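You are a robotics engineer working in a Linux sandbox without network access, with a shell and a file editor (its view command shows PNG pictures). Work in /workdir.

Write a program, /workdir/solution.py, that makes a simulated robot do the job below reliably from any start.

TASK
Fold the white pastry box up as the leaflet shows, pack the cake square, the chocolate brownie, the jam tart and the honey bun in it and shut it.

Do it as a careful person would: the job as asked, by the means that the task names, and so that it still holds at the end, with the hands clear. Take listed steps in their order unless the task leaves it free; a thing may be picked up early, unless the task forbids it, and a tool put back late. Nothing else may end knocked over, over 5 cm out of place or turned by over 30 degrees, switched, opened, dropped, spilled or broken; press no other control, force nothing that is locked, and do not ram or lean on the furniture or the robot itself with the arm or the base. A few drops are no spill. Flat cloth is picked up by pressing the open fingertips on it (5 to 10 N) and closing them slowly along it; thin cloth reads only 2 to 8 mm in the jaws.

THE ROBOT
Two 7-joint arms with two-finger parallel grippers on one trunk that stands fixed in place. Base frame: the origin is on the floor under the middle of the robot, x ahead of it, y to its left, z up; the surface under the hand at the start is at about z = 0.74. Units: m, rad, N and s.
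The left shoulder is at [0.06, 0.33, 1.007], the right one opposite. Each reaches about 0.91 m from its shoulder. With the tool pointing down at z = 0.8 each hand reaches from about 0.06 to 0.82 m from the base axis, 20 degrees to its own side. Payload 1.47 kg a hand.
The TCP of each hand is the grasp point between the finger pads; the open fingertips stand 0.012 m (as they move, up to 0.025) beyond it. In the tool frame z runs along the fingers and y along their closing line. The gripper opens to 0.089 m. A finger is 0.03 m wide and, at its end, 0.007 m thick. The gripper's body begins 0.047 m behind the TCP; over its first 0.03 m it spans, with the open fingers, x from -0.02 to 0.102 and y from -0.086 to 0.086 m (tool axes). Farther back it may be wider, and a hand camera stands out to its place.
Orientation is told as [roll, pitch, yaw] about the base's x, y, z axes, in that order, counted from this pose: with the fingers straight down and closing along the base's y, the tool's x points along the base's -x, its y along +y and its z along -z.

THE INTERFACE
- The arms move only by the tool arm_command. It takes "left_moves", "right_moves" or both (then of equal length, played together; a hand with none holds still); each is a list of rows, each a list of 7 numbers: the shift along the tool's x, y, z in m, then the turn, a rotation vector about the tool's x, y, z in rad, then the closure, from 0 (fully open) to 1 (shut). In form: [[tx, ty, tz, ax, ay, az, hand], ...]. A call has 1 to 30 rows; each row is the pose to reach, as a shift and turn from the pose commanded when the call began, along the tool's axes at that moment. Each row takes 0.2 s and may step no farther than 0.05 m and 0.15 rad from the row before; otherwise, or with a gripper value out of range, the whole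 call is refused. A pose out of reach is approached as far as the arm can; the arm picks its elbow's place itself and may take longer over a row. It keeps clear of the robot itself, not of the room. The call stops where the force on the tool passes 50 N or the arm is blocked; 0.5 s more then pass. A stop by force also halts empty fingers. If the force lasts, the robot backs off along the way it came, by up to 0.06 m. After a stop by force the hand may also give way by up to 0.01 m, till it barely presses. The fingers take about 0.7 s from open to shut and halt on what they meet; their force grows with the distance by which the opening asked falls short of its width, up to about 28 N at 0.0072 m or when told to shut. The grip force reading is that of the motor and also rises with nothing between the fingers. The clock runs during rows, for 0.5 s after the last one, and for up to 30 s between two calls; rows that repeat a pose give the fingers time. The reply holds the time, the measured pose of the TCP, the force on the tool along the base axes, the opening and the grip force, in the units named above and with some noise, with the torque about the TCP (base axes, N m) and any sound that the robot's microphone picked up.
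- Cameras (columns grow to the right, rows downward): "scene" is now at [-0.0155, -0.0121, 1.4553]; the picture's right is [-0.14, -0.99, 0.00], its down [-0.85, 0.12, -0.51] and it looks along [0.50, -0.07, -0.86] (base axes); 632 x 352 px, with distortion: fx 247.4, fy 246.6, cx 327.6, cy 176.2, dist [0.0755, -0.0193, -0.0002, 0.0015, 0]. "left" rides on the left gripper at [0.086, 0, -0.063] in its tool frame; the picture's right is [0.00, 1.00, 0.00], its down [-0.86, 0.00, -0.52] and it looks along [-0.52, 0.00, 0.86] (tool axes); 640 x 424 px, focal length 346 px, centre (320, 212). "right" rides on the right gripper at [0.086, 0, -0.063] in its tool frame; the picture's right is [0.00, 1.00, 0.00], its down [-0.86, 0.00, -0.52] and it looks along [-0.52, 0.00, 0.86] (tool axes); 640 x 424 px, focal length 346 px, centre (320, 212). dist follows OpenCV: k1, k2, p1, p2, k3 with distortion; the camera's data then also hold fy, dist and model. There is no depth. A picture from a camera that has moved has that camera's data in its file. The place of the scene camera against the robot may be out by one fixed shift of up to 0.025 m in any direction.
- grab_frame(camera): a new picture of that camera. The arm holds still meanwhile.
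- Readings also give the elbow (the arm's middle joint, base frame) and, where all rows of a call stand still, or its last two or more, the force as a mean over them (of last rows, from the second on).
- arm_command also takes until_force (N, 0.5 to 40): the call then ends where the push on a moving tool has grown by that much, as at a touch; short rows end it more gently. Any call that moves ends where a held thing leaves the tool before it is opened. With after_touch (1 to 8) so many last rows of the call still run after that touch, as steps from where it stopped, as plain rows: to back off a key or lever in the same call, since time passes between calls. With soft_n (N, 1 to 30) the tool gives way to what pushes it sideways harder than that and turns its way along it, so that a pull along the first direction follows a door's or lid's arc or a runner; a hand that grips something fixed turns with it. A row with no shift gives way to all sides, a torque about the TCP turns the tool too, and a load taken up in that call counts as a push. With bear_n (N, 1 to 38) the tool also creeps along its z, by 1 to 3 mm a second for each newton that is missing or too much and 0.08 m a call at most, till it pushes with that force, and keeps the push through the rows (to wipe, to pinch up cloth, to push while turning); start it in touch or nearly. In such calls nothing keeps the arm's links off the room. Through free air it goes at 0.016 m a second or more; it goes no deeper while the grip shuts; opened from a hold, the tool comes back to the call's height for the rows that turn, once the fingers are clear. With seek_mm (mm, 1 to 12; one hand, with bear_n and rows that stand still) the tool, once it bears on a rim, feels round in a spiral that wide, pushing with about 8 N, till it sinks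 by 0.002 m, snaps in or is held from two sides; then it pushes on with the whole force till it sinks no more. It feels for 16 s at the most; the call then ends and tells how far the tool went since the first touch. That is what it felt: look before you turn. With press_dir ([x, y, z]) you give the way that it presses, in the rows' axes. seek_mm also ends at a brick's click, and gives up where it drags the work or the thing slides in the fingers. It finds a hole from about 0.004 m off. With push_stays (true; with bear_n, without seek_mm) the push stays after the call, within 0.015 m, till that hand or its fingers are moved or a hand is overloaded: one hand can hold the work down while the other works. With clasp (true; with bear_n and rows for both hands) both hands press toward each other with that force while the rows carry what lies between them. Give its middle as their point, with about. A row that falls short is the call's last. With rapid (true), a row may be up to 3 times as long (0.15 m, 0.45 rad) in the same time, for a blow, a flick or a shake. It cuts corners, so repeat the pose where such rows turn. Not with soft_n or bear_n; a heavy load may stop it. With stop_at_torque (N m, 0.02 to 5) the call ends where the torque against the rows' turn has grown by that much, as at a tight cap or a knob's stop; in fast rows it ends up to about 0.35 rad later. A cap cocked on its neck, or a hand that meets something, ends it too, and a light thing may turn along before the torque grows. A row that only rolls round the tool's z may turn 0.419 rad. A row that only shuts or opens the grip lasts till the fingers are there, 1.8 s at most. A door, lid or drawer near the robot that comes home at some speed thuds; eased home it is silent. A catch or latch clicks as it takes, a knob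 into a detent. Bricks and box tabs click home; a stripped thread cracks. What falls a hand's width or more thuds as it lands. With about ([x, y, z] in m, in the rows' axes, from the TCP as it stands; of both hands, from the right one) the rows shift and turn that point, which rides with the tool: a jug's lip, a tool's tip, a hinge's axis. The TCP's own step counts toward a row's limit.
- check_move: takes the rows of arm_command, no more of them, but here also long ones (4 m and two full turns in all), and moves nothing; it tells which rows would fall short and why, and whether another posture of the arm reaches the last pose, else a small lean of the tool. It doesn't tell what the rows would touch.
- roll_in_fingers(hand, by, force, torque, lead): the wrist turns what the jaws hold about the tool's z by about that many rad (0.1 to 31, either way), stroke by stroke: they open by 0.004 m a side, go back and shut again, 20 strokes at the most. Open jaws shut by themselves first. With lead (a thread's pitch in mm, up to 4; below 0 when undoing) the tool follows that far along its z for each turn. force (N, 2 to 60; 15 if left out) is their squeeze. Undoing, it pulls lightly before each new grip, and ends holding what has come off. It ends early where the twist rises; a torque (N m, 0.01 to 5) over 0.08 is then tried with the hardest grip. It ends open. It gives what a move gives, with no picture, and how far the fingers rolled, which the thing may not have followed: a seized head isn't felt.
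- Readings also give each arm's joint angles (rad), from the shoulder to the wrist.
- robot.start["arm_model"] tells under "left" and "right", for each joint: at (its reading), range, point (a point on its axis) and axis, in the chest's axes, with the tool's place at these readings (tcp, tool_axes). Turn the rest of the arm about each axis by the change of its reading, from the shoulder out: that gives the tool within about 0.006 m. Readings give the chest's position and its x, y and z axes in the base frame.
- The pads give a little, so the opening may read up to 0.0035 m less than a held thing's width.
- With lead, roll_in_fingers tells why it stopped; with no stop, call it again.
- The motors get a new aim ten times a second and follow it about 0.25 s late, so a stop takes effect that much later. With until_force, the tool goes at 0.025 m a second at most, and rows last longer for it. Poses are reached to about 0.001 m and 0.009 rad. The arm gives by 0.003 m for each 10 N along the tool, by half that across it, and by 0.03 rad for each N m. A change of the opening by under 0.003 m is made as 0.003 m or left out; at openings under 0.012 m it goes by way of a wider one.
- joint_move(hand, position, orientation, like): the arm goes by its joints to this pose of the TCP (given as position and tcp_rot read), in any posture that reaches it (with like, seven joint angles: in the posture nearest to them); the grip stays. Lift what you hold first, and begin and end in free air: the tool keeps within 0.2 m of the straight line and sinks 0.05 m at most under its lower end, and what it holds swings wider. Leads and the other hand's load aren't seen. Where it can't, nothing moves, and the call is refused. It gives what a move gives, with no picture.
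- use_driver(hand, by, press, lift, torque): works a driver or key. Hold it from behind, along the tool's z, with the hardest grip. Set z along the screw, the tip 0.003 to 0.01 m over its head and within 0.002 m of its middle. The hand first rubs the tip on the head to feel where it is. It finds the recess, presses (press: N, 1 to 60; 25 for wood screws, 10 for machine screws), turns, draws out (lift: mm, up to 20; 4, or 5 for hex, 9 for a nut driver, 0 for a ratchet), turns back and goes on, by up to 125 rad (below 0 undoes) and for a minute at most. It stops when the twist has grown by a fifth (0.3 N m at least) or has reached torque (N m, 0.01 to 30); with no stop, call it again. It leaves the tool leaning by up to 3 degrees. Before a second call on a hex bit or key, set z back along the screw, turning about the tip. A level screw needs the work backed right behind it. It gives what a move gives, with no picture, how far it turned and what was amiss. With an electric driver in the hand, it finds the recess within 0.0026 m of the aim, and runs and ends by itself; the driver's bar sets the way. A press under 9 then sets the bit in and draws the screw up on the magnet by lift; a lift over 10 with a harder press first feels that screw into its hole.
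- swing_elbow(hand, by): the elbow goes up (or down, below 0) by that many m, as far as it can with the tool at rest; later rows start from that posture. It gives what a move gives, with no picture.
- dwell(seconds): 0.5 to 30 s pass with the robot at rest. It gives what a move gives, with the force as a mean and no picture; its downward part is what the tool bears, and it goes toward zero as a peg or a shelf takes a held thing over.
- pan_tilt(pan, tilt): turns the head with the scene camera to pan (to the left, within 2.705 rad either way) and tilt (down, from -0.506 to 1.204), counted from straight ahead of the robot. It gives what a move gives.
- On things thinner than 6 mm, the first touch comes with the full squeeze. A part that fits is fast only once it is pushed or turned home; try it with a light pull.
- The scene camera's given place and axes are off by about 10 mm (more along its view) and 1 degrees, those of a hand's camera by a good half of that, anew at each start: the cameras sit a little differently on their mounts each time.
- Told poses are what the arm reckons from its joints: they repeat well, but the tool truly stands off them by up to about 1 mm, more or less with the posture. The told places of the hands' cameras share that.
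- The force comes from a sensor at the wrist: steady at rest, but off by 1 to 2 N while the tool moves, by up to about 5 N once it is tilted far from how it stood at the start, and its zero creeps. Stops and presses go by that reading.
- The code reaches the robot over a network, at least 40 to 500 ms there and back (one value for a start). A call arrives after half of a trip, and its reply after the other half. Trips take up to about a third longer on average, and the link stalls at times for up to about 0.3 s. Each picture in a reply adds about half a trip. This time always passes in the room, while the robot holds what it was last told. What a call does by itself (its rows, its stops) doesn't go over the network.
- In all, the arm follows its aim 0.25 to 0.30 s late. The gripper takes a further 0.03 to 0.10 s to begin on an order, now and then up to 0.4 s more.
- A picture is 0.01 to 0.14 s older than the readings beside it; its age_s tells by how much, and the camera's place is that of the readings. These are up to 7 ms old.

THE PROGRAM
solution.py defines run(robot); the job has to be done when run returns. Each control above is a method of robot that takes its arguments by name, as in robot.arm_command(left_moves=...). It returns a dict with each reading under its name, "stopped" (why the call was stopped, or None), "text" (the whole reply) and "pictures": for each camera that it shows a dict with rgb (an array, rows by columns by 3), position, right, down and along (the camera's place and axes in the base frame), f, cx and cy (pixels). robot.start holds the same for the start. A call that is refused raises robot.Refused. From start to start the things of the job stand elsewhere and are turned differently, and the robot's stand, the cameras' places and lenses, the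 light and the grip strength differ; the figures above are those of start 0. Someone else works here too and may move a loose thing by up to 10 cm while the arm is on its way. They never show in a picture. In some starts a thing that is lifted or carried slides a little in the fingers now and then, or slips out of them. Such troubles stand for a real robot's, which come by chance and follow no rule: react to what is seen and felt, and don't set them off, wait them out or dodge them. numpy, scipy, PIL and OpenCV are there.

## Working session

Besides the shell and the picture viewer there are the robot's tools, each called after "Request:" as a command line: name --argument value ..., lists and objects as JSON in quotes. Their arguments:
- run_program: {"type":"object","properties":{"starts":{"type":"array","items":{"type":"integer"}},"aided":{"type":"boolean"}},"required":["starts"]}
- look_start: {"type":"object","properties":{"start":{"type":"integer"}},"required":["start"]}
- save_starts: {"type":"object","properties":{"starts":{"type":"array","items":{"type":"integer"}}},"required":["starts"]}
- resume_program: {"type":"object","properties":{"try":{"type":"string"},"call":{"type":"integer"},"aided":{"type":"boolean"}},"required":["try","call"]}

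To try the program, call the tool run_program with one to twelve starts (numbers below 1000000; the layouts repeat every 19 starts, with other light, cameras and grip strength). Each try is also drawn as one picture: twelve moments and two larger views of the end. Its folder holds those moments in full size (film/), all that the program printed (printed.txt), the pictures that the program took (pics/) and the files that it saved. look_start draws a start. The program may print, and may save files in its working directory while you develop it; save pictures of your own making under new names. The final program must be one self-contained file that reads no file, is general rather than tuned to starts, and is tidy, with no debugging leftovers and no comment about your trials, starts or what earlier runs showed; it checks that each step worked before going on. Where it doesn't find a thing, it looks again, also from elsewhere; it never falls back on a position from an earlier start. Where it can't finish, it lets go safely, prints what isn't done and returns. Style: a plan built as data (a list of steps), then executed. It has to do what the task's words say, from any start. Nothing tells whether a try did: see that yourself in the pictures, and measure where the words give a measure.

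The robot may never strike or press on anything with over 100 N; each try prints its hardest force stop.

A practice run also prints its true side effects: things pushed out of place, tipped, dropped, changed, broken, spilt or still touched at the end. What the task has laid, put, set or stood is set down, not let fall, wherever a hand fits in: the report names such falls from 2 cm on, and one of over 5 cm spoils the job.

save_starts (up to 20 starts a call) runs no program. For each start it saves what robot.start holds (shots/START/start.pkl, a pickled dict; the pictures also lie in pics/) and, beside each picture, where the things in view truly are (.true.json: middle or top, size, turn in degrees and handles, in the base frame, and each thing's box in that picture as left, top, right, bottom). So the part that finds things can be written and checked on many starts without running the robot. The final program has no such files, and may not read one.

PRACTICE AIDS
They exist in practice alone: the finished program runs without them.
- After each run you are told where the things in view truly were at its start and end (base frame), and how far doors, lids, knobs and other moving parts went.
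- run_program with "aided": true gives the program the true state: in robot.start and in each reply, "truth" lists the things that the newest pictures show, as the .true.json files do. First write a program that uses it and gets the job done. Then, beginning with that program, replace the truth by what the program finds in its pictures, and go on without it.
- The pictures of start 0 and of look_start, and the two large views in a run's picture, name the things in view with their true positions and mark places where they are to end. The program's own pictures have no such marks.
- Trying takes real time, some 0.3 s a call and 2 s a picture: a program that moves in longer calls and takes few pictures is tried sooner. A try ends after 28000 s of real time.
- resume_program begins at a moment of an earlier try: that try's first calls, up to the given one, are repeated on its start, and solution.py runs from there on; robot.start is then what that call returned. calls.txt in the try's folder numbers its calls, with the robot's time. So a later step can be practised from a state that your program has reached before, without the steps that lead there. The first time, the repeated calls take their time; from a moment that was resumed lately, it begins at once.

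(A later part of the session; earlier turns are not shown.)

Request:
run_program --starts '[175,181,154]' --aided true

```text
start 175: the program ran to its end; ended at 446 s after 197 calls; force stops 0; side effects: none; picture: runs/114_start175/film.png
truly, at the start (base frame, m): white pastry box middle [0.393, -0.148, 0.741], turned 168.0 degrees; cake square middle [0.411, 0.146, 0.752], turned -46.0 degrees; white pastry box inside top [0.393, -0.15, 0.743], turned 168.0 degrees; chocolate brownie middle [0.524, 0.178, 0.751], turned -121.0 degrees; jam tart middle [0.329, 0.177, 0.75], turned 115.0 degrees; honey bun middle [0.257, 0.083, 0.752], turned 36.0 degrees; white pastry box left side middle [0.497, -0.171, 0.741], turned to 0.0 degrees (shut 90.0, open 0.0); box leaflet middle [0.66, -0.187, 0.873], turned -91.0 degrees; white pastry box front wall middle [0.417, -0.039, 0.741], turned to -0.0 degrees (shut 90.0, open 0.0); white pastry box left front ear middle [0.521, -0.061, 0.741], turned to -0.0 degrees (shut 90.0, open 0.0); white pastry box wall top middle [0.423, -0.012, 0.741], turned to -0.0 degrees (shut 90.0, open 0.0); white pastry box inner wall middle [0.429, 0.015, 0.741], turned to 0.0 degrees (shut 90.0, open 0.0); white pastry box back wall middle [0.369, -0.257, 0.741], turned to -0.0 degrees (shut 90.0, open 0.0); white pastry box right side middle [0.289, -0.125, 0.741], turned to 0.0 degrees (shut 90.0, open 0.0); white pastry box left back ear middle [0.473, -0.279, 0.741], turned to 0.0 degrees (shut 90.0, open 0.0); white pastry box right front ear middle [0.314, -0.015, 0.741], turned to -0.0 degrees (shut 90.0, open 0.0)
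truly, at the end (base frame, m): white pastry box middle [0.331, -0.158, 0.741], turned 180.0 degrees; cake square middle [0.411, 0.146, 0.752], turned -46.0 degrees; white pastry box inside top [0.331, -0.159, 0.743], turned 180.0 degrees; chocolate brownie middle [0.524, 0.178, 0.751], turned -121.0 degrees; jam tart middle [0.329, 0.177, 0.75], turned 115.0 degrees; honey bun middle [0.257, 0.083, 0.752], turned 36.0 degrees; white pastry box wall top middle [0.331, -0.074, 0.79], turned to 93.0 degrees (shut 90.0, open 0.0); white pastry box front wall middle [0.331, -0.071, 0.766], turned to 89.4 degrees (shut 90.0, open 0.0); white pastry box inner wall middle [0.331, -0.078, 0.766], turned to 86.2 degrees (shut 90.0, open 0.0); white pastry box right side middle [0.25, -0.157, 0.766], turned to 91.5 degrees (shut 90.0, open 0.0); white pastry box left side middle [0.411, -0.158, 0.766], turned to 91.5 degrees (shut 90.0, open 0.0); white pastry box left back ear middle [0.384, -0.241, 0.765], turned to 90.7 degrees (shut 90.0, open 0.0); white pastry box right back ear middle [0.277, -0.24, 0.765], turned to 91.8 degrees (shut 90.0, open 0.0); white pastry box lid middle [0.33, -0.375, 0.746], turned to -1.7 degrees (shut 90.0, open 0.0); white pastry box back wall middle [0.33, -0.269, 0.743], turned to 3.1 degrees (shut 90.0, open 0.0); white pastry box left lid wing middle [0.426, -0.378, 0.747], turned to 1.3 degrees (shut 90.0, open 0.0)
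truly, parts that move: white pastry box left side turns from 90 (shut) to 0 (open) degrees: 0 at the start, 0 to 141.3 on the way, 91.5 at the end; white pastry box front wall turns from 90 (shut) to 0 (open) degrees: -0 at the start, -0 to 93.8 on the way, 89.4 at the end; white pastry box left front ear turns from 90 (shut) to 0 (open) degrees: -0 at the start, -13.9 to 172 on the way, 89.6 at the end; white pastry box wall top turns from 90 (shut) to 0 (open) degrees: -0 at the start, -0 to 98.6 on the way, 93 at the end; white pastry box inner wall turns from 90 (shut) to 0 (open) degrees: 0 at the start, 0 to 110.1 on the way, 86.2 at the end; white pastry box back wall turns from 90 (shut) to 0 (open) degrees: -0 at the start, -0.3 to 23.2 on the way, 3.1 at the end; white pastry box right side turns from 90 (shut) to 0 (open) degrees: 0 at the start, 0 to 136.7 on the way, 91.5 at the end; white pastry box left back ear turns from 90 (shut) to 0 (open) degrees: 0 at the start, -13.9 to 172 on the way, 90.7 at the end

start 181: the program ran to its end; ended at 377 s after 188 calls; force stops 0; side effects: none; picture: runs/114_start181/film.png
truly, at the start (base frame, m): white pastry box middle [0.362, -0.235, 0.741], turned 162.0 degrees; cake square middle [0.329, 0.038, 0.752], turned 21.0 degrees; white pastry box inside top [0.362, -0.237, 0.743], turned 162.0 degrees; chocolate brownie middle [0.521, 0.03, 0.751], turned 54.0 degrees; jam tart middle [0.416, 0.196, 0.75], turned 36.0 degrees; honey bun middle [0.244, 0.023, 0.752], turned 168.0 degrees; box leaflet middle [0.656, -0.318, 0.873], turned -91.0 degrees; white pastry box left side middle [0.463, -0.267, 0.741], turned to 0.0 degrees (shut 90.0, open 0.0); white pastry box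 left back ear middle [0.43, -0.373, 0.741], turned to 0.0 degrees (shut 90.0, open 0.0); white pastry box left front ear middle [0.497, -0.16, 0.741], turned to -0.0 degrees (shut 90.0, open 0.0); white pastry box left lid wing middle [0.387, -0.474, 0.741], turned to 0.0 degrees (shut 90.0, open 0.0); white pastry box back wall middle [0.329, -0.341, 0.741], turned to -0.0 degrees (shut 90.0, open 0.0); white pastry box front wall middle [0.396, -0.129, 0.741], turned to -0.0 degrees (shut 90.0, open 0.0); white pastry box wall top middle [0.404, -0.102, 0.741], turned to -0.0 degrees (shut 90.0, open 0.0); white pastry box lid middle [0.296, -0.442, 0.741], turned to 0.0 degrees (shut 90.0, open 0.0); white pastry box inner wall middle [0.413, -0.076, 0.741], turned to 0.0 degrees (shut 90.0, open 0.0)
truly, at the end (base frame, m): white pastry box middle [0.33, -0.174, 0.741], turned 179.0 degrees; cake square middle [0.329, 0.038, 0.752], turned 21.0 degrees; white pastry box inside top [0.33, -0.176, 0.743], turned 179.0 degrees; chocolate brownie middle [0.521, 0.03, 0.751], turned 54.0 degrees; jam tart middle [0.416, 0.196, 0.75], turned 36.0 degrees; honey bun middle [0.244, 0.023, 0.752], turned 168.0 degrees; white pastry box wall top middle [0.331, -0.091, 0.79], turned to 94.0 degrees (shut 90.0, open 0.0); white pastry box front wall middle [0.331, -0.087, 0.766], turned to 89.5 degrees (shut 90.0, open 0.0); white pastry box inner wall middle [0.331, -0.095, 0.766], turned to 85.2 degrees (shut 90.0, open 0.0); white pastry box right side middle [0.249, -0.174, 0.766], turned to 91.5 degrees (shut 90.0, open 0.0); white pastry box left side middle [0.411, -0.175, 0.766], turned to 91.5 degrees (shut 90.0, open 0.0); white pastry box left back ear middle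 [0.383, -0.262, 0.765], turned to 82.7 degrees (shut 90.0, open 0.0); white pastry box right back ear middle [0.276, -0.26, 0.765], turned to 83.8 degrees (shut 90.0, open 0.0); white pastry box lid middle [0.328, -0.391, 0.747], turned to -1.8 degrees (shut 90.0, open 0.0); white pastry box back wall middle [0.329, -0.286, 0.743], turned to 3.4 degrees (shut 90.0, open 0.0); white pastry box left lid wing middle [0.424, -0.396, 0.747], turned to 1.3 degrees (shut 90.0, open 0.0)
truly, parts that move: white pastry box left side turns from 90 (shut) to 0 (open) degrees: 0 at the start, 0 to 141.5 on the way, 91.5 at the end; white pastry box left back ear turns from 90 (shut) to 0 (open) degrees: 0 at the start, -14.5 to 172 on the way, 82.7 at the end; white pastry box left front ear turns from 90 (shut) to 0 (open) degrees: -0 at the start, -14.5 to 172 on the way, 89.6 at the end; white pastry box left lid wing turns from 90 (shut) to 0 (open) degrees: 0 at the start, 0 to 1.4 on the way, 1.3 at the end; white pastry box back wall turns from 90 (shut) to 0 (open) degrees: -0 at the start, -0 to 22 on the way, 3.4 at the end; white pastry box front wall turns from 90 (shut) to 0 (open) degrees: -0 at the start, -0 to 92.2 on the way, 89.5 at the end; white pastry box wall top turns from 90 (shut) to 0 (open) degrees: -0 at the start, -0 to 113.5 on the way, 94 at the end; white pastry box lid turns from 90 (shut) to 0 (open) degrees: 0 at the start, -2 to 0 on the way, -1.8 at the end

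start 154: the program ran to its end; ended at 406 s after 179 calls; force stops 0; side effects: none; picture: runs/114_start154/film.png
truly, at the start (base frame, m): white pastry box middle [0.454, -0.206, 0.741], turned 171.0 degrees; cake square middle [0.641, 0.042, 0.752], turned 146.0 degrees; white pastry box inside top [0.454, -0.208, 0.743], turned 171.0 degrees; chocolate brownie middle [0.492, 0.086, 0.751], turned 179.0 degrees; jam tart middle [0.361, 0.242, 0.75], turned -45.0 degrees; honey bun middle [0.342, 0.079, 0.752], turned 29.0 degrees; white pastry box inner wall middle [0.482, -0.041, 0.741], turned to 0.0 degrees (shut 90.0, open 0.0); white pastry box right side middle [0.35, -0.188, 0.741], turned to 0.0 degrees (shut 90.0, open 0.0); white pastry box front wall middle [0.473, -0.096, 0.741], turned to -0.0 degrees (shut 90.0, open 0.0); white pastry box wall top middle [0.477, -0.069, 0.741], turned to -0.0 degrees (shut 90.0, open 0.0); white pastry box right front ear middle [0.368, -0.077, 0.741], turned to -0.0 degrees (shut 90.0, open 0.0); white pastry box back wall middle [0.436, -0.316, 0.741], turned to -0.0 degrees (shut 90.0, open 0.0); white pastry box left side middle [0.559, -0.223, 0.741], turned to 0.0 degrees (shut 90.0, open 0.0); white pastry box right back ear middle [0.332, -0.298, 0.741], turned to 0.0 degrees (shut 90.0, open 0.0); box leaflet middle [0.696, -0.241, 0.873], turned -95.0 degrees; white pastry box left front ear middle [0.577, -0.112, 0.741], turned to -0.0 degrees (shut 90.0, open 0.0)
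truly, at the end (base frame, m): white pastry box middle [0.384, -0.178, 0.741], turned 178.0 degrees; cake square middle [0.641, 0.042, 0.752], turned 146.0 degrees; white pastry box inside top [0.384, -0.18, 0.743], turned 178.0 degrees; chocolate brownie middle [0.492, 0.086, 0.751], turned 179.0 degrees; jam tart middle [0.361, 0.242, 0.75], turned -45.0 degrees; honey bun middle [0.342, 0.079, 0.752], turned 29.0 degrees; white pastry box wall top middle [0.387, -0.095, 0.79], turned to 93.8 degrees (shut 90.0, open 0.0); white pastry box front wall middle [0.387, -0.092, 0.766], turned to 89.4 degrees (shut 90.0, open 0.0); white pastry box inner wall middle [0.386, -0.099, 0.766], turned to 85.4 degrees (shut 90.0, open 0.0); white pastry box right side middle [0.303, -0.176, 0.766], turned to 91.5 degrees (shut 90.0, open 0.0); white pastry box left back ear middle [0.435, -0.265, 0.765], turned to 86.3 degrees (shut 90.0, open 0.0); white pastry box left side middle [0.465, -0.181, 0.766], turned to 91.5 degrees (shut 90.0, open 0.0); white pastry box right back ear middle [0.328, -0.26, 0.765], turned to 89.2 degrees (shut 90.0, open 0.0); white pastry box lid middle [0.378, -0.395, 0.746], turned to -1.9 degrees (shut 90.0, open 0.0); white pastry box back wall middle [0.381, -0.29, 0.743], turned to 3.1 degrees (shut 90.0, open 0.0); white pastry box left lid wing middle [0.474, -0.401, 0.746], turned to 1.3 degrees (shut 90.0, open 0.0)
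truly, parts that move: white pastry box inner wall turns from 90 (shut) to 0 (open) degrees: 0 at the start, 0 to 110.2 on the way, 85.4 at the end; white pastry box right side turns from 90 (shut) to 0 (open) degrees: 0 at the start, 0 to 137.2 on the way, 91.5 at the end; white pastry box front wall turns from 90 (shut) to 0 (open) degrees: -0 at the start, -0 to 93.4 on the way, 89.4 at the end; white pastry box wall top turns from 90 (shut) to 0 (open) degrees: -0 at the start, -0 to 97.7 on the way, 93.8 at the end; white pastry box right front ear turns from 90 (shut) to 0 (open) degrees: -0 at the start, -3.5 to 172 on the way, 89.6 at the end; white pastry box back wall turns from 90 (shut) to 0 (open) degrees: -0 at the start, -0.4 to 23.8 on the way, 3.1 at the end; white pastry box left side turns from 90 (shut) to 0 (open) degrees: 0 at the start, 0 to 140.8 on the way, 91.5 at the end; white pastry box right back ear turns from 90 (shut) to 0 (open) degrees: 0 at the start, -4.9 to 172 on the way, 89.2 at the end
```

```bash
cd /workdir && for s in 175 181 154; do echo "-- $s"; sed -n '/^== 11 /,$p' runs/114_start$s/log.txt | grep -E '!!|seen|roll_inner_w:(19|23)' | sed -E 's/^  seen .*\| true/  true/; s/ R\[.*g[0-9]+\/[0-9.]+ / /; s/stopped in row.*//' | cut -c1-170; done
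```

```text
-- 175
  !! test break 1
  true fs=77 ffe=91 nfe=91 fbe=91 nbe=92 fw=50 wt=50 iw=12 bw=4 x=329 y=-159 yaw=-1 | err nfe=12.7 wt=13.8 iw=-11.8
  !! test break 2
  true fs=77 ffe=91 nfe=91 fbe=92 nbe=92 fw=51 wt=54 iw=22 bw=4 x=330 y=-159 yaw=0 | err nfe=10.9 fw=3.8 wt=13.0 iw=-19.7
  true fs=92 ns=92 ffe=90 nfe=90 fbe=91 nbe=92 fw=89 wt=93 iw=86 x=331 y=-158 yaw=0 | err ffe=3.1 nfe=14.0 wt=-4.0 iw=3.8
-- 181
  !! test break 1
  true ns=74 ffe=90 nfe=90 fbe=91 nbe=91 fw=50 wt=51 iw=11 bw=4 x=331 y=-182 yaw=-1 | err nbe=-7.0 fw=4.7 wt=-5.4 iw=-10.2
  !! test break 2
  true fs=77 ns=74 ffe=89 nfe=89 fbe=84 nbe=85 fw=44 wt=62 iw=32 x=331 y=-177 yaw=0 | err fbe=3.4 fw=11.7 wt=-17.4 iw=-31.9
  true fs=92 ns=92 ffe=90 nfe=90 fbe=83 nbe=84 fw=90 wt=94 iw=85 x=330 y=-174 yaw=-1 | err wt=-4.9 iw=4.8
-- 154
  !! test break 1
  true ns=74 ffe=91 nfe=91 fbe=91 nbe=92 fw=50 wt=47 iw=15 bw=4 x=381 y=-183 yaw=-2 | err ffe=9.4 nfe=13.0 wt=14.1 iw=-12.4
  !! test break 2
  true fs=77 ns=74 ffe=91 nfe=91 fbe=91 nbe=92 fw=51 wt=51 iw=24 bw=3 x=382 y=-183 yaw=-2 | err ffe=6.8 nfe=10.6 fw=3.8 wt=12.7 iw=-18.1 y=2.4
  true fs=92 ns=92 ffe=90 nfe=90 fbe=86 nbe=89 fw=89 wt=94 iw=85 x=384 y=-178 yaw=-2 | err ffe=8.1 nfe=14.8 wt=-4.8 iw=4.6
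```

```bash
cd /workdir && ./mk final && cp solution.py final_v7.py && diff final_v6.py final_v7.py
```

```text
1178,1179c1178,1179
<     def outer(wall, r, lean, gap=74):
<         return box.tip(FRONT_HINGE + r * spoke(wall) + CARD / 2 * spoke(wall - 90), crosswise(lean), gap, pad=Y)
---
>     def outer(wall, r, lean, gap=74, ask=None):
>         return box.tip(FRONT_HINGE + r * spoke(wall) + CARD / 2 * spoke(wall - 90), crosswise(lean), gap, ask, pad=Y)
1191c1191,1193
<     arms.move(step=20, left=[outer(93, 43, 60, 58), inner(141, 48, 37), inner(170, 22)]
---
>     # The fingers are quicker than the arm, so they close a row behind it; else they would shove the tray.
>     closing = [outer(93, 43, 60, gap, gap + 4) for gap in (70, 66, 62, 58)]
>     arms.move(step=20, left=closing + [outer(93, 43, 60, 58), inner(141, 48, 37), inner(170, 22)]
```

Request:
run_program --starts '[188,189,190,191,192,193,194,195,196,197,198,199]'

```text
start 188: the program ran to its end; ended at 569 s after 287 calls; force stops 0; side effects: none; picture: runs/115_start188/film.png
truly, at the start (base frame, m): white pastry box middle [0.383, -0.165, 0.741], turned -176.0 degrees; cake square middle [0.535, 0.1, 0.752], turned 143.0 degrees; white pastry box inside top [0.383, -0.167, 0.743], turned -176.0 degrees; chocolate brownie middle [0.423, 0.258, 0.751], turned 101.0 degrees; jam tart middle [0.279, 0.058, 0.75], turned 169.0 degrees; honey bun middle [0.369, 0.143, 0.752], turned 29.0 degrees; white pastry box left side middle [0.489, -0.158, 0.741], turned to 0.0 degrees (shut 90.0, open 0.0); box leaflet middle [0.647, -0.187, 0.873], turned -85.0 degrees; white pastry box back wall middle [0.39, -0.276, 0.741], turned to -0.0 degrees (shut 90.0, open 0.0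); white pastry box left back ear middle [0.496, -0.269, 0.741], turned to 0.0 degrees (shut 90.0, open 0.0); white pastry box front wall middle [0.376, -0.054, 0.741], turned to -0.0 degrees (shut 90.0, open 0.0); white pastry box left front ear middle [0.482, -0.046, 0.741], turned to -0.0 degrees (shut 90.0, open 0.0); white pastry box right side middle [0.277, -0.172, 0.741], turned to 0.0 degrees (shut 90.0, open 0.0); white pastry box wall top middle [0.374, -0.026, 0.741], turned to -0.0 degrees (shut 90.0, open 0.0); white pastry box inner wall middle [0.372, 0.001, 0.741], turned to 0.0 degrees (shut 90.0, open 0.0); white pastry box right back ear middle [0.285, -0.282, 0.741], turned to 0.0 degrees (shut 90.0, open 0.0)
truly, at the end (base frame, m): white pastry box inside top [0.396, 0.006, 0.743], turned -179.0 degrees; white pastry box wall top middle [0.395, 0.091, 0.791], turned to 88.8 degrees (shut 90.0, open 0.0); white pastry box lid middle [0.396, 0.001, 0.79], turned to 93.1 degrees (shut 90.0, open 0.0); white pastry box lid flap middle [0.395, 0.083, 0.769], turned to 86.5 degrees (shut 90.0, open 0.0); white pastry box inner wall middle [0.395, 0.088, 0.766], turned to 90.4 degrees (shut 90.0, open 0.0); white pastry box front wall middle [0.395, 0.095, 0.766], turned to 89.4 degrees (shut 90.0, open 0.0); white pastry box right lid wing middle [0.32, 0.003, 0.771], turned to 91.0 degrees (shut 90.0, open 0.0); white pastry box left lid wing middle [0.473, 0.005, 0.771], turned to 91.0 degrees (shut 90.0, open 0.0); white pastry box right side middle [0.315, 0.007, 0.766], turned to 91.0 degrees (shut 90.0, open 0.0); white pastry box left side middle [0.478, 0.009, 0.766], turned to 89.8 degrees (shut 90.0, open 0.0); white pastry box back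 wall middle [0.398, -0.08, 0.766], turned to 87.5 degrees (shut 90.0, open 0.0); box leaflet middle [0.647, -0.187, 0.873], turned -85.0 degrees; t-shirt leaflet middle [0.689, 0.35, 0.873], turned -90.0 degrees
truly, parts that move: white pastry box left side turns from 90 (shut) to 0 (open) degrees: 0 at the start, 0 to 141.9 on the way, 89.8 at the end; white pastry box back wall turns from 90 (shut) to 0 (open) degrees: -0 at the start, -0 to 91.4 on the way, 87.5 at the end; white pastry box left back ear turns from 90 (shut) to 0 (open) degrees: 0 at the start, -15.3 to 172 on the way, 89.4 at the end; white pastry box front wall turns from 90 (shut) to 0 (open) degrees: -0 at the start, -0 to 93 on the way, 89.4 at the end; white pastry box left front ear turns from 90 (shut) to 0 (open) degrees: -0 at the start, -15.3 to 172 on the way, 89.6 at the end; white pastry box right side turns from 90 (shut) to 0 (open) degrees: 0 at the start, 0 to 137.5 on the way, 91 at the end; white pastry box wall top turns from 90 (shut) to 0 (open) degrees: -0 at the start, -0 to 98.3 on the way, 88.8 at the end; white pastry box inner wall turns from 90 (shut) to 0 (open) degrees: 0 at the start, 0 to 110.2 on the way, 90.4 at the end

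start 189: the program ran to its end; ended at 563 s after 287 calls; force stops 0; side effects: none; picture: runs/115_start189/film.png
truly, at the start (base frame, m): white pastry box middle [0.48, -0.14, 0.741], turned 177.0 degrees; cake square middle [0.537, 0.125, 0.752], turned 17.0 degrees; white pastry box inside top [0.48, -0.142, 0.743], turned 177.0 degrees; chocolate brownie middle [0.423, 0.221, 0.751], turned -24.0 degrees; jam tart middle [0.594, 0.251, 0.75], turned 78.0 degrees; honey bun middle [0.501, 0.304, 0.752], turned -173.0 degrees; white pastry box right side middle [0.374, -0.134, 0.741], turned to 0.0 degrees (shut 90.0, open 0.0); white pastry box back wall middle [0.474, -0.251, 0.741], turned to -0.0 degrees (shut 90.0, open 0.0); white pastry box right back ear middle [0.368, -0.244, 0.741], turned to 0.0 degrees (shut 90.0, open 0.0); white pastry box front wall middle [0.487, -0.029, 0.741], turned to -0.0 degrees (shut 90.0, open 0.0); white pastry box right front ear middle [0.381, -0.022, 0.741], turned to -0.0 degrees (shut 90.0, open 0.0); white pastry box left side middle [0.586, -0.146, 0.741], turned to 0.0 degrees (shut 90.0, open 0.0); white pastry box wall top middle [0.488, -0.001, 0.741], turned to -0.0 degrees (shut 90.0, open 0.0); white pastry box left back ear middle [0.58, -0.257, 0.741], turned to 0.0 degrees (shut 90.0, open 0.0); white pastry box inner wall middle [0.49, 0.026, 0.741], turned to 0.0 degrees (shut 90.0, open 0.0); white pastry box left front ear middle [0.593, -0.034, 0.741], turned to -0.0 degrees (shut 90.0, open 0.0)
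truly, at the end (base frame, m): white pastry box inside top [0.421, 0.0, 0.743], turned 180.0 degrees; white pastry box wall top middle [0.421, 0.085, 0.79], turned to 91.1 degrees (shut 90.0, open 0.0); white pastry box lid middle [0.421, -0.006, 0.79], turned to 93.2 degrees (shut 90.0, open 0.0); white pastry box lid flap middle [0.421, 0.076, 0.769], turned to 86.5 degrees (shut 90.0, open 0.0); white pastry box inner wall middle [0.421, 0.081, 0.766], turned to 88.1 degrees (shut 90.0, open 0.0); white pastry box front wall middle [0.421, 0.088, 0.766], turned to 89.4 degrees (shut 90.0, open 0.0); white pastry box right lid wing middle [0.344, -0.003, 0.771], turned to 90.7 degrees (shut 90.0, open 0.0); white pastry box left lid wing middle [0.498, -0.003, 0.771], turned to 90.7 degrees (shut 90.0, open 0.0); white pastry box right side middle [0.34, 0.002, 0.766], turned to 91.0 degrees (shut 90.0, open 0.0); white pastry box left side middle [0.502, 0.001, 0.766], turned to 90.5 degrees (shut 90.0, open 0.0); white pastry box back wall middle [0.421, -0.086, 0.766], turned to 87.5 degrees (shut 90.0, open 0.0); box leaflet middle [0.741, -0.19, 0.873], turned -95.0 degrees
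truly, parts that move: white pastry box right side turns from 90 (shut) to 0 (open) degrees: 0 at the start, 0 to 136.9 on the way, 91 at the end; white pastry box back wall turns from 90 (shut) to 0 (open) degrees: -0 at the start, -0.4 to 90.8 on the way, 87.5 at the end; white pastry box right back ear turns from 90 (shut) to 0 (open) degrees: 0 at the start, -4.5 to 172 on the way, 89.5 at the end; white pastry box front wall turns from 90 (shut) to 0 (open) degrees: -0 at the start, -0 to 93.6 on the way, 89.4 at the end; white pastry box right front ear turns from 90 (shut) to 0 (open) degrees: -0 at the start, -3.5 to 172 on the way, 89.6 at the end; white pastry box left side turns from 90 (shut) to 0 (open) degrees: 0 at the start, 0 to 140.6 on the way, 90.5 at the end; white pastry box wall top turns from 90 (shut) to 0 (open) degrees: -0 at the start, -0 to 98.6 on the way, 91.1 at the end; white pastry box left back ear turns from 90 (shut) to 0 (open) degrees: 0 at the start, -12.6 to 172 on the way, 89.5 at the end

start 190: the program ran to its end; ended at 570 s after 279 calls; force stops 1, the hardest at 50 N; side effects: none; picture: runs/115_start190/film.png
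truly, at the start (base frame, m): white pastry box middle [0.388, -0.248, 0.741], turned 172.0 degrees; cake square middle [0.487, -0.026, 0.752], turned -127.0 degrees; white pastry box inside top [0.388, -0.25, 0.743], turned 172.0 degrees; chocolate brownie middle [0.445, 0.156, 0.751], turned -36.0 degrees; jam tart middle [0.338, 0.175, 0.75], turned 152.0 degrees; honey bun middle [0.318, 0.013, 0.752], turned -119.0 degrees; white pastry box inner wall middle [0.411, -0.083, 0.741], turned to 0.0 degrees (shut 90.0, open 0.0); white pastry box wall top middle [0.407, -0.11, 0.741], turned to -0.0 degrees (shut 90.0, open 0.0); folded yellow t-shirt middle [0.41, 0.351, 0.77], turned -89.0 degrees; white pastry box front wall middle [0.404, -0.138, 0.741], turned to -0.0 degrees (shut 90.0, open 0.0); white pastry box back wall middle [0.373, -0.358, 0.741], turned to -0.0 degrees (shut 90.0, open 0.0); white pastry box right side middle [0.283, -0.234, 0.741], turned to -0.0 degrees (shut 90.0, open 0.0); white pastry box left side middle [0.493, -0.263, 0.741], turned to 0.0 degrees (shut 90.0, open 0.0); white pastry box left front ear middle [0.509, -0.151, 0.741], turned to -0.0 degrees (shut 90.0, open 0.0); t-shirt leaflet middle [0.739, 0.25, 0.873], turned -90.0 degrees; folded pink t-shirt middle [0.416, 0.357, 0.75], turned -91.0 degrees
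truly, at the end (base frame, m): white pastry box inside top [0.42, 0.004, 0.743], turned -180.0 degrees; white pastry box wall top middle [0.42, 0.089, 0.791], turned to 87.6 degrees (shut 90.0, open 0.0); white pastry box lid middle [0.42, -0.001, 0.79], turned to 92.6 degrees (shut 90.0, open 0.0); white pastry box inner wall middle [0.42, 0.086, 0.767], turned to 91.6 degrees (shut 90.0, open 0.0); white pastry box front wall middle [0.42, 0.093, 0.766], turned to 89.4 degrees (shut 90.0, open 0.0); white pastry box right lid wing middle [0.344, 0.002, 0.771], turned to 91.1 degrees (shut 90.0, open 0.0); white pastry box left lid wing middle [0.497, 0.002, 0.771], turned to 91.1 degrees (shut 90.0, open 0.0); white pastry box right side middle [0.338, 0.006, 0.766], turned to 89.3 degrees (shut 90.0, open 0.0); white pastry box left side middle [0.502, 0.006, 0.766], turned to 89.8 degrees (shut 90.0, open 0.0); white pastry box back wall middle [0.42, -0.082, 0.766], turned to 87.8 degrees (shut 90.0, open 0.0); box leaflet middle [0.687, -0.252, 0.873], turned -87.0 degrees; folded yellow t-shirt middle [0.41, 0.351, 0.77], turned -89.0 degrees; folded pink t-shirt middle [0.416, 0.357, 0.75], turned -91.0 degrees; t-shirt leaflet middle [0.739, 0.25, 0.873], turned -90.0 degrees
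truly, parts that move: white pastry box inner wall turns from 90 (shut) to 0 (open) degrees: 0 at the start, -0.2 to 107.3 on the way, 91.6 at the end; white pastry box wall top turns from 90 (shut) to 0 (open) degrees: -0 at the start, -0 to 98.3 on the way, 87.6 at the end; white pastry box front wall turns from 90 (shut) to 0 (open) degrees: -0 at the start, -0 to 93.8 on the way, 89.4 at the end; white pastry box back wall turns from 90 (shut) to 0 (open) degrees: -0 at the start, -0 to 90.9 on the way, 87.8 at the end; white pastry box right side turns from 90 (shut) to 0 (open) degrees: -0 at the start, -0 to 137.3 on the way, 89.3 at the end; white pastry box left side turns from 90 (shut) to 0 (open) degrees: 0 at the start, 0 to 141.1 on the way, 89.8 at the end; white pastry box left front ear turns from 90 (shut) to 0 (open) degrees: -0 at the start, -13.7 to 172 on the way, 89.6 at the end; white pastry box lid turns from 90 (shut) to 0 (open) degrees: 0 at the start, -3.6 to 92.6 on the way, 92.6 at the end

start 191: the program ran to its end; ended at 640 s after 324 calls; force stops 0; side effects: none; picture: runs/115_start191/film.png
truly, at the start (base frame, m): white pastry box middle [0.439, -0.166, 0.741], turned 164.0 degrees; cake square middle [0.362, 0.241, 0.752], turned 145.0 degrees; white pastry box inside top [0.439, -0.167, 0.743], turned 164.0 degrees; chocolate brownie middle [0.438, 0.163, 0.751], turned -160.0 degrees; jam tart middle [0.544, 0.113, 0.75], turned -88.0 degrees; honey bun middle [0.319, 0.035, 0.752], turned 121.0 degrees; box leaflet middle [0.702, -0.24, 0.873], turned -86.0 degrees; white pastry box left side middle [0.541, -0.195, 0.741], turned to 0.0 degrees (shut 90.0, open 0.0); white pastry box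 left back ear middle [0.51, -0.301, 0.741], turned to 0.0 degrees (shut 90.0, open 0.0); white pastry box left front ear middle [0.572, -0.087, 0.741], turned to -0.0 degrees (shut 90.0, open 0.0); folded yellow t-shirt middle [0.41, 0.401, 0.77], turned -89.0 degrees; white pastry box back wall middle [0.408, -0.272, 0.741], turned to -0.0 degrees (shut 90.0, open 0.0); white pastry box left lid wing middle [0.47, -0.404, 0.741], turned to 0.0 degrees (shut 90.0, open 0.0); white pastry box front wall middle [0.47, -0.059, 0.741], turned to -0.0 degrees (shut 90.0, open 0.0); folded pink t-shirt middle [0.416, 0.407, 0.75], turned -91.0 degrees; white pastry box wall top middle [0.478, -0.032, 0.741], turned to -0.0 degrees (shut 90.0, open 0.0)
truly, at the end (base frame, m): white pastry box inside top [0.421, 0.005, 0.743], turned -180.0 degrees; white pastry box wall top middle [0.421, 0.091, 0.791], turned to 88.7 degrees (shut 90.0, open 0.0); white pastry box lid middle [0.421, 0.0, 0.79], turned to 93.2 degrees (shut 90.0, open 0.0); white pastry box lid flap middle [0.421, 0.082, 0.769], turned to 86.5 degrees (shut 90.0, open 0.0); white pastry box inner wall middle [0.421, 0.087, 0.766], turned to 90.4 degrees (shut 90.0, open 0.0); white pastry box front wall middle [0.421, 0.094, 0.766], turned to 89.4 degrees (shut 90.0, open 0.0); white pastry box right lid wing middle [0.344, 0.003, 0.77], turned to 91.3 degrees (shut 90.0, open 0.0); white pastry box left lid wing middle [0.497, 0.003, 0.77], turned to 90.9 degrees (shut 90.0, open 0.0); white pastry box right side middle [0.34, 0.007, 0.766], turned to 91.2 degrees (shut 90.0, open 0.0); white pastry box left side middle [0.502, 0.007, 0.766], turned to 90.2 degrees (shut 90.0, open 0.0); white pastry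 box back wall middle [0.421, -0.08, 0.766], turned to 87.5 degrees (shut 90.0, open 0.0); box leaflet middle [0.702, -0.24, 0.873], turned -86.0 degrees; folded yellow t-shirt middle [0.41, 0.401, 0.77], turned -89.0 degrees; folded pink t-shirt middle [0.416, 0.407, 0.75], turned -91.0 degrees; t-shirt leaflet middle [0.739, 0.3, 0.873], turned -90.0 degrees
truly, parts that move: white pastry box left side turns from 90 (shut) to 0 (open) degrees: 0 at the start, 0 to 141 on the way, 90.2 at the end; white pastry box left back ear turns from 90 (shut) to 0 (open) degrees: 0 at the start, -13.4 to 172 on the way, 89.4 at the end; white pastry box left front ear turns from 90 (shut) to 0 (open) degrees: -0 at the start, -13.4 to 172 on the way, 89.6 at the end; white pastry box back wall turns from 90 (shut) to 0 (open) degrees: -0 at the start, -0 to 91.1 on the way, 87.5 at the end; white pastry box left lid wing turns from 90 (shut) to 0 (open) degrees: 0 at the start, 0 to 172 on the way, 90.9 at the end; white pastry box front wall turns from 90 (shut) to 0 (open) degrees: -0 at the start, -0 to 93.4 on the way, 89.4 at the end; white pastry box wall top turns from 90 (shut) to 0 (open) degrees: -0 at the start, -0 to 97.3 on the way, 88.7 at the end; white pastry box lid turns from 90 (shut) to 0 (open) degrees: 0 at the start, -3.4 to 93.2 on the way, 93.2 at the end

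start 192: the program ran to its end; ended at 582 s after 280 calls; force stops 0; side effects: none; picture: runs/115_start192/film.png
truly, at the start (base frame, m): white pastry box middle [0.454, -0.206, 0.741], turned 171.0 degrees; cake square middle [0.641, 0.042, 0.752], turned 146.0 degrees; white pastry box inside top [0.454, -0.208, 0.743], turned 171.0 degrees; chocolate brownie middle [0.492, 0.086, 0.751], turned 179.0 degrees; jam tart middle [0.361, 0.242, 0.75], turned -45.0 degrees; honey bun middle [0.342, 0.079, 0.752], turned 29.0 degrees; white pastry box right side middle [0.35, -0.188, 0.741], turned to 0.0 degrees (shut 90.0, open 0.0); white pastry box front wall middle [0.473, -0.096, 0.741], turned to -0.0 degrees (shut 90.0, open 0.0); white pastry box right front ear middle [0.368, -0.077, 0.741], turned to -0.0 degrees (shut 90.0, open 0.0); white pastry box wall top middle [0.477, -0.069, 0.741], turned to -0.0 degrees (shut 90.0, open 0.0); white pastry box back wall middle [0.436, -0.316, 0.741], turned to -0.0 degrees (shut 90.0, open 0.0); white pastry box left side middle [0.559, -0.223, 0.741], turned to 0.0 degrees (shut 90.0, open 0.0); white pastry box inner wall middle [0.482, -0.041, 0.741], turned to 0.0 degrees (shut 90.0, open 0.0); white pastry box right back ear middle [0.332, -0.298, 0.741], turned to 0.0 degrees (shut 90.0, open 0.0); white pastry box left front ear middle [0.577, -0.112, 0.741], turned to -0.0 degrees (shut 90.0, open 0.0); box leaflet middle [0.696, -0.241, 0.873], turned -95.0 degrees
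truly, at the end (base frame, m): white pastry box inside top [0.421, 0.001, 0.743], turned 180.0 degrees; white pastry box lid middle [0.421, -0.004, 0.789], turned to 93.3 degrees (shut 90.0, open 0.0); white pastry box wall top middle [0.422, 0.087, 0.791], turned to 89.1 degrees (shut 90.0, open 0.0); white pastry box lid flap middle [0.422, 0.078, 0.768], turned to 86.4 degrees (shut 90.0, open 0.0); white pastry box inner wall middle [0.422, 0.083, 0.766], turned to 90.1 degrees (shut 90.0, open 0.0); white pastry box front wall middle [0.422, 0.09, 0.766], turned to 89.4 degrees (shut 90.0, open 0.0); white pastry box left lid wing middle [0.498, -0.001, 0.77], turned to 90.7 degrees (shut 90.0, open 0.0); white pastry box right lid wing middle [0.345, -0.001, 0.77], turned to 91.0 degrees (shut 90.0, open 0.0); white pastry box left side middle [0.503, 0.003, 0.766], turned to 90.3 degrees (shut 90.0, open 0.0); white pastry box right side middle [0.34, 0.003, 0.766], turned to 91.4 degrees (shut 90.0, open 0.0); white pastry box back wall middle [0.421, -0.085, 0.766], turned to 87.5 degrees (shut 90.0, open 0.0); box leaflet middle [0.696, -0.241, 0.873], turned -95.0 degrees; folded yellow t-shirt middle [0.41, 0.401, 0.77], turned -89.0 degrees; t-shirt leaflet middle [0.739, 0.3, 0.873], turned -90.0 degrees; folded pink t-shirt middle [0.416, 0.407, 0.75], turned -91.0 degrees
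truly, parts that move: white pastry box right side turns from 90 (shut) to 0 (open) degrees: 0 at the start, 0 to 137.6 on the way, 91.4 at the end; white pastry box front wall turns from 90 (shut) to 0 (open) degrees: -0 at the start, -0 to 94.4 on the way, 89.4 at the end; white pastry box right front ear turns from 90 (shut) to 0 (open) degrees: -0 at the start, -4 to 172 on the way, 89.6 at the end; white pastry box wall top turns from 90 (shut) to 0 (open) degrees: -0 at the start, -0 to 98.2 on the way, 89.1 at the end; white pastry box back wall turns from 90 (shut) to 0 (open) degrees: -0 at the start, -0 to 90.7 on the way, 87.5 at the end; white pastry box left side turns from 90 (shut) to 0 (open) degrees: 0 at the start, 0 to 142 on the way, 90.3 at the end; white pastry box inner wall turns from 90 (shut) to 0 (open) degrees: 0 at the start, -0.1 to 110.1 on the way, 90.1 at the end; white pastry box right back ear turns from 90 (shut) to 0 (open) degrees: 0 at the start, -5.4 to 172 on the way, 89.5 at the end

start 193: the program ran to its end; ended at 578 s after 295 calls; force stops 0; side effects: none; picture: runs/115_start193/film.png
truly, at the start (base frame, m): white pastry box middle [0.426, -0.116, 0.741], turned 166.0 degrees; cake square middle [0.445, 0.227, 0.752], turned 149.0 degrees; white pastry box inside top [0.426, -0.118, 0.743], turned 166.0 degrees; chocolate brownie middle [0.33, 0.243, 0.751], turned -156.0 degrees; jam tart middle [0.348, 0.153, 0.75], turned -22.0 degrees; honey bun middle [0.578, 0.165, 0.752], turned 25.0 degrees; white pastry box right side middle [0.323, -0.091, 0.741], turned to 0.0 degrees (shut 90.0, open 0.0); white pastry box front wall middle [0.453, -0.008, 0.741], turned to -0.0 degrees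 (shut 90.0, open 0.0); white pastry box right front ear middle [0.35, 0.018, 0.741], turned to -0.0 degrees (shut 90.0, open 0.0); white pastry box back wall middle [0.4, -0.224, 0.741], turned to -0.0 degrees (shut 90.0, open 0.0); white pastry box right back ear middle [0.297, -0.199, 0.741], turned to 0.0 degrees (shut 90.0, open 0.0); white pastry box wall top middle [0.459, 0.019, 0.741], turned to -0.0 degrees (shut 90.0, open 0.0); white pastry box left side middle [0.53, -0.141, 0.741], turned to 0.0 degrees (shut 90.0, open 0.0); white pastry box inner wall middle [0.466, 0.046, 0.741], turned to 0.0 degrees (shut 90.0, open 0.0); folded yellow t-shirt middle [0.41, 0.451, 0.77], turned -89.0 degrees; white pastry box left front ear middle [0.556, -0.032, 0.741], turned to -0.0 degrees (shut 90.0, open 0.0)
truly, at the end (base frame, m): white pastry box inside top [0.42, 0.001, 0.743], turned 180.0 degrees; white pastry box wall top middle [0.421, 0.087, 0.791], turned to 87.6 degrees (shut 90.0, open 0.0); white pastry box lid middle [0.42, -0.004, 0.789], turned to 93.2 degrees (shut 90.0, open 0.0); white pastry box lid flap middle [0.421, 0.078, 0.768], turned to 86.5 degrees (shut 90.0, open 0.0); white pastry box inner wall middle [0.421, 0.083, 0.767], turned to 91.6 degrees (shut 90.0, open 0.0); white pastry box front wall middle [0.421, 0.09, 0.766], turned to 89.4 degrees (shut 90.0, open 0.0); white pastry box right lid wing middle [0.343, 0.0, 0.77], turned to 90.6 degrees (shut 90.0, open 0.0); white pastry box left lid wing middle [0.497, -0.002, 0.77], turned to 90.4 degrees (shut 90.0, open 0.0); white pastry box right side middle [0.339, 0.004, 0.766], turned to 91.2 degrees (shut 90.0, open 0.0); white pastry box left side middle [0.502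, 0.002, 0.766], turned to 89.9 degrees (shut 90.0, open 0.0); white pastry box back wall middle [0.42, -0.085, 0.766], turned to 87.5 degrees (shut 90.0, open 0.0); box leaflet middle [0.691, -0.234, 0.873], turned -93.0 degrees
truly, parts that move: white pastry box right side turns from 90 (shut) to 0 (open) degrees: 0 at the start, 0 to 137.2 on the way, 91.2 at the end; white pastry box front wall turns from 90 (shut) to 0 (open) degrees: -0 at the start, -0 to 94.7 on the way, 89.4 at the end; white pastry box right front ear turns from 90 (shut) to 0 (open) degrees: -0 at the start, -3.5 to 172 on the way, 89.6 at the end; white pastry box back wall turns from 90 (shut) to 0 (open) degrees: -0 at the start, -0.2 to 91.1 on the way, 87.5 at the end; white pastry box right back ear turns from 90 (shut) to 0 (open) degrees: 0 at the start, -5 to 172 on the way, 89.5 at the end; white pastry box wall top turns from 90 (shut) to 0 (open) degrees: -0 at the start, -0 to 98.3 on the way, 87.6 at the end; white pastry box left side turns from 90 (shut) to 0 (open) degrees: 0 at the start, 0 to 140.4 on the way, 89.9 at the end; white pastry box inner wall turns from 90 (shut) to 0 (open) degrees: 0 at the start, -0.2 to 110.4 on the way, 91.6 at the end

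start 194: the program ran to its end; ended at 692 s after 320 calls; force stops 0; side effects: none; picture: runs/115_start194/film.png
truly, at the start (base frame, m): white pastry box middle [0.393, -0.148, 0.741], turned 168.0 degrees; cake square middle [0.411, 0.146, 0.752], turned -46.0 degrees; white pastry box inside top [0.393, -0.15, 0.743], turned 168.0 degrees; chocolate brownie middle [0.524, 0.178, 0.751], turned -121.0 degrees; jam tart middle [0.329, 0.177, 0.75], turned 116.0 degrees; honey bun middle [0.257, 0.083, 0.752], turned 36.0 degrees; white pastry box left side middle [0.497, -0.171, 0.741], turned to 0.0 degrees (shut 90.0, open 0.0); white pastry box back wall middle [0.369, -0.257, 0.741], turned to -0.0 degrees (shut 90.0, open 0.0); white pastry box left back ear middle [0.473, -0.279, 0.741], turned to 0.0 degrees (shut 90.0, open 0.0); box leaflet middle [0.66, -0.187, 0.873], turned -91.0 degrees; white pastry box front wall middle [0.417, -0.039, 0.741], turned to -0.0 degrees (shut 90.0, open 0.0); white pastry box right side middle [0.29, -0.125, 0.741], turned to 0.0 degrees (shut 90.0, open 0.0); white pastry box left front ear middle [0.521, -0.061, 0.741], turned to -0.0 degrees (shut 90.0, open 0.0); white pastry box right back ear middle [0.266, -0.233, 0.741], turned to 0.0 degrees (shut 90.0, open 0.0); white pastry box wall top middle [0.423, -0.012, 0.741], turned to -0.0 degrees (shut 90.0, open 0.0); white pastry box lid middle [0.346, -0.36, 0.741], turned to 0.0 degrees (shut 90.0, open 0.0)
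truly, at the end (base frame, m): white pastry box inside top [0.421, 0.0, 0.743], turned 180.0 degrees; white pastry box wall top middle [0.421, 0.085, 0.79], turned to 90.7 degrees (shut 90.0, open 0.0); white pastry box lid middle [0.421, -0.005, 0.79], turned to 92.7 degrees (shut 90.0, open 0.0); white pastry box lid flap middle [0.421, 0.077, 0.77], turned to 86.9 degrees (shut 90.0, open 0.0); white pastry box inner wall middle [0.421, 0.082, 0.766], turned to 88.5 degrees (shut 90.0, open 0.0); white pastry box front wall middle [0.421, 0.089, 0.766], turned to 89.4 degrees (shut 90.0, open 0.0); white pastry box right lid wing middle [0.344, -0.002, 0.771], turned to 91.4 degrees (shut 90.0, open 0.0); white pastry box left lid wing middle [0.497, -0.002, 0.771], turned to 91.3 degrees (shut 90.0, open 0.0); white pastry box right side middle [0.34, 0.002, 0.766], turned to 90.9 degrees (shut 90.0, open 0.0); white pastry box left side middle [0.502, 0.002, 0.766], turned to 90.5 degrees (shut 90.0, open 0.0); white pastry box back wall middle [0.42, -0.086, 0.766], turned to 87.4 degrees (shut 90.0, open 0.0); box leaflet middle [0.66, -0.187, 0.873], turned -91.0 degrees; t-shirt leaflet middle [0.689, 0.35, 0.873], turned -90.0 degrees
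truly, parts that move: white pastry box left side turns from 90 (shut) to 0 (open) degrees: 0 at the start, 0 to 141 on the way, 90.5 at the end; white pastry box back wall turns from 90 (shut) to 0 (open) degrees: -0 at the start, -0.5 to 91 on the way, 87.4 at the end; white pastry box left back ear turns from 90 (shut) to 0 (open) degrees: 0 at the start, -13.4 to 172 on the way, 89.5 at the end; white pastry box front wall turns from 90 (shut) to 0 (open) degrees: -0 at the start, -0 to 94.5 on the way, 89.4 at the end; white pastry box right side turns from 90 (shut) to 0 (open) degrees: 0 at the start, 0 to 137.4 on the way, 90.9 at the end; white pastry box left front ear turns from 90 (shut) to 0 (open) degrees: -0 at the start, -13.4 to 172 on the way, 89.6 at the end; white pastry box right back ear turns from 90 (shut) to 0 (open) degrees: 0 at the start, -5.6 to 172 on the way, 89.5 at the end; white pastry box wall top turns from 90 (shut) to 0 (open) degrees: -0 at the start, -0 to 97.4 on the way, 90.7 at the end

start 195: the program ran to its end; ended at 615 s after 283 calls; force stops 0; side effects: none; picture: runs/115_start195/film.png
truly, at the start (base frame, m): white pastry box middle [0.375, -0.214, 0.741], turned 179.0 degrees; cake square middle [0.36, 0.121, 0.752], turned 99.0 degrees; white pastry box inside top [0.375, -0.215, 0.743], turned 179.0 degrees; chocolate brownie middle [0.517, 0.07, 0.751], turned -48.0 degrees; jam tart middle [0.524, 0.187, 0.75], turned -27.0 degrees; honey bun middle [0.266, 0.071, 0.752], turned -99.0 degrees; white pastry box left side middle [0.482, -0.216, 0.741], turned to 0.0 degrees (shut 90.0, open 0.0); white pastry box front wall middle [0.377, -0.102, 0.741], turned to -0.0 degrees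 (shut 90.0, open 0.0); white pastry box left front ear middle [0.483, -0.103, 0.741], turned to -0.0 degrees (shut 90.0, open 0.0); white pastry box wall top middle [0.378, -0.074, 0.741], turned to -0.0 degrees (shut 90.0, open 0.0); white pastry box inner wall middle [0.378, -0.047, 0.741], turned to 0.0 degrees (shut 90.0, open 0.0); white pastry box back wall middle [0.373, -0.325, 0.741], turned to -0.0 degrees (shut 90.0, open 0.0); white pastry box left back ear middle [0.479, -0.326, 0.741], turned to 0.0 degrees (shut 90.0, open 0.0); box leaflet middle [0.656, -0.287, 0.873], turned -94.0 degrees; white pastry box right side middle [0.269, -0.212, 0.741], turned to 0.0 degrees (shut 90.0, open 0.0); white pastry box right front ear middle [0.271, -0.099, 0.741], turned to -0.0 degrees (shut 90.0, open 0.0)
truly, at the end (base frame, m): white pastry box inside top [0.421, 0.003, 0.743], turned -180.0 degrees; white pastry box wall top middle [0.421, 0.088, 0.791], turned to 90.4 degrees (shut 90.0, open 0.0); white pastry box lid middle [0.421, -0.003, 0.79], turned to 93.1 degrees (shut 90.0, open 0.0); white pastry box lid flap middle [0.421, 0.08, 0.769], turned to 86.5 degrees (shut 90.0, open 0.0); white pastry box inner wall middle [0.421, 0.084, 0.766], turned to 88.8 degrees (shut 90.0, open 0.0); white pastry box front wall middle [0.421, 0.091, 0.766], turned to 89.4 degrees (shut 90.0, open 0.0); white pastry box right lid wing middle [0.345, 0.0, 0.771], turned to 91.6 degrees (shut 90.0, open 0.0); white pastry box left lid wing middle [0.498, 0.001, 0.771], turned to 91.6 degrees (shut 90.0, open 0.0); white pastry box right side middle [0.34, 0.004, 0.766], turned to 90.3 degrees (shut 90.0, open 0.0); white pastry box left side middle [0.503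, 0.005, 0.766], turned to 89.7 degrees (shut 90.0, open 0.0); white pastry box back wall middle [0.422, -0.083, 0.766], turned to 87.5 degrees (shut 90.0, open 0.0); box leaflet middle [0.656, -0.287, 0.873], turned -94.0 degrees; t-shirt leaflet middle [0.689, 0.25, 0.873], turned -90.0 degrees; folded yellow t-shirt middle [0.36, 0.351, 0.77], turned -89.0 degrees; folded pink t-shirt middle [0.366, 0.357, 0.75], turned -91.0 degrees
truly, parts that move: white pastry box left side turns from 90 (shut) to 0 (open) degrees: 0 at the start, 0 to 141.6 on the way, 89.7 at the end; white pastry box front wall turns from 90 (shut) to 0 (open) degrees: -0 at the start, -0 to 93.6 on the way, 89.4 at the end; white pastry box left front ear turns from 90 (shut) to 0 (open) degrees: -0 at the start, -14.7 to 172 on the way, 89.6 at the end; white pastry box wall top turns from 90 (shut) to 0 (open) degrees: -0 at the start, -0 to 98.5 on the way, 90.4 at the end; white pastry box inner wall turns from 90 (shut) to 0 (open) degrees: 0 at the start, 0 to 110.2 on the way, 88.8 at the end; white pastry box back wall turns from 90 (shut) to 0 (open) degrees: -0 at the start, -0 to 91.3 on the way, 87.5 at the end; white pastry box left back ear turns from 90 (shut) to 0 (open) degrees: 0 at the start, -14.7 to 172 on the way, 89.4 at the end; white pastry box right side turns from 90 (shut) to 0 (open) degrees: 0 at the start, 0 to 137.1 on the way, 90.3 at the end

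start 196: the program ran to its end; ended at 603 s after 292 calls; force stops 0; side effects: none; picture: runs/115_start196/film.png
truly, at the start (base frame, m): white pastry box middle [0.318, -0.004, 0.741], turned 175.0 degrees; cake square middle [0.493, 0.188, 0.752], turned -11.0 degrees; white pastry box inside top [0.318, -0.005, 0.743], turned 175.0 degrees; chocolate brownie middle [0.542, 0.287, 0.751], turned 87.0 degrees; jam tart middle [0.471, 0.282, 0.75], turned -1.0 degrees; honey bun middle [0.364, 0.293, 0.752], turned -9.0 degrees; white pastry box left side middle [0.424, -0.014, 0.741], turned to -0.0 degrees (shut 90.0, open 0.0); box leaflet middle [0.599, -0.194, 0.873], turned -98.0 degrees; folded yellow t-shirt middle [0.36, 0.501, 0.77], turned -89.0 degrees; white pastry box left back ear middle [0.413, -0.124, 0.741], turned to 0.0 degrees (shut 90.0, open 0.0); white pastry box left front ear middle [0.434, 0.098, 0.741], turned to -0.0 degrees (shut 90.0, open 0.0); folded pink t-shirt middle [0.366, 0.506, 0.75], turned -91.0 degrees; white pastry box back wall middle [0.307, -0.114, 0.741], turned to -0.0 degrees (shut 90.0, open 0.0); white pastry box inner wall middle [0.334, 0.162, 0.741], turned to 0.0 degrees (shut 90.0, open 0.0); white pastry box front wall middle [0.328, 0.107, 0.741], turned to -0.0 degrees (shut 90.0, open 0.0); t-shirt leaflet middle [0.689, 0.4, 0.873], turned -90.0 degrees
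truly, at the end (base frame, m): white pastry box inside top [0.372, 0.002, 0.743], turned 180.0 degrees; white pastry box wall top middle [0.372, 0.087, 0.791], turned to 90.5 degrees (shut 90.0, open 0.0); white pastry box lid middle [0.372, -0.003, 0.79], turned to 92.9 degrees (shut 90.0, open 0.0); white pastry box lid flap middle [0.372, 0.079, 0.769], turned to 86.7 degrees (shut 90.0, open 0.0); white pastry box inner wall middle [0.372, 0.083, 0.766], turned to 88.7 degrees (shut 90.0, open 0.0); white pastry box front wall middle [0.372, 0.091, 0.766], turned to 89.4 degrees (shut 90.0, open 0.0); white pastry box right lid wing middle [0.295, 0.0, 0.771], turned to 90.9 degrees (shut 90.0, open 0.0); white pastry box left lid wing middle [0.449, 0.0, 0.771], turned to 90.6 degrees (shut 90.0, open 0.0); white pastry box right side middle [0.291, 0.004, 0.766], turned to 91.2 degrees (shut 90.0, open 0.0); white pastry box left side middle [0.453, 0.004, 0.766], turned to 90.2 degrees (shut 90.0, open 0.0); white pastry box back wall middle [0.372, -0.084, 0.766], turned to 87.4 degrees (shut 90.0, open 0.0); box leaflet middle [0.601, -0.194, 0.873], turned -97.0 degrees
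truly, parts that move: white pastry box left side turns from 90 (shut) to 0 (open) degrees: -0 at the start, -0 to 141.7 on the way, 90.2 at the end; white pastry box left back ear turns from 90 (shut) to 0 (open) degrees: 0 at the start, -14.9 to 172 on the way, 89.4 at the end; white pastry box left front ear turns from 90 (shut) to 0 (open) degrees: -0 at the start, -14.9 to 172 on the way, 89.6 at the end; white pastry box back wall turns from 90 (shut) to 0 (open) degrees: -0 at the start, -1 to 91.3 on the way, 87.4 at the end; white pastry box inner wall turns from 90 (shut) to 0 (open) degrees: 0 at the start, -0.3 to 110.4 on the way, 88.7 at the end; white pastry box front wall turns from 90 (shut) to 0 (open) degrees: -0 at the start, -0 to 95.3 on the way, 89.4 at the end; white pastry box wall top turns from 90 (shut) to 0 (open) degrees: -0 at the start, -0.2 to 98.4 on the way, 90.5 at the end; white pastry box left lid wing turns from 90 (shut) to 0 (open) degrees: 0 at the start, 0 to 172 on the way, 90.6 at the end

start 197: the program ran to its end; ended at 623 s after 301 calls; force stops 0; side effects: none; picture: runs/115_start197/film.png
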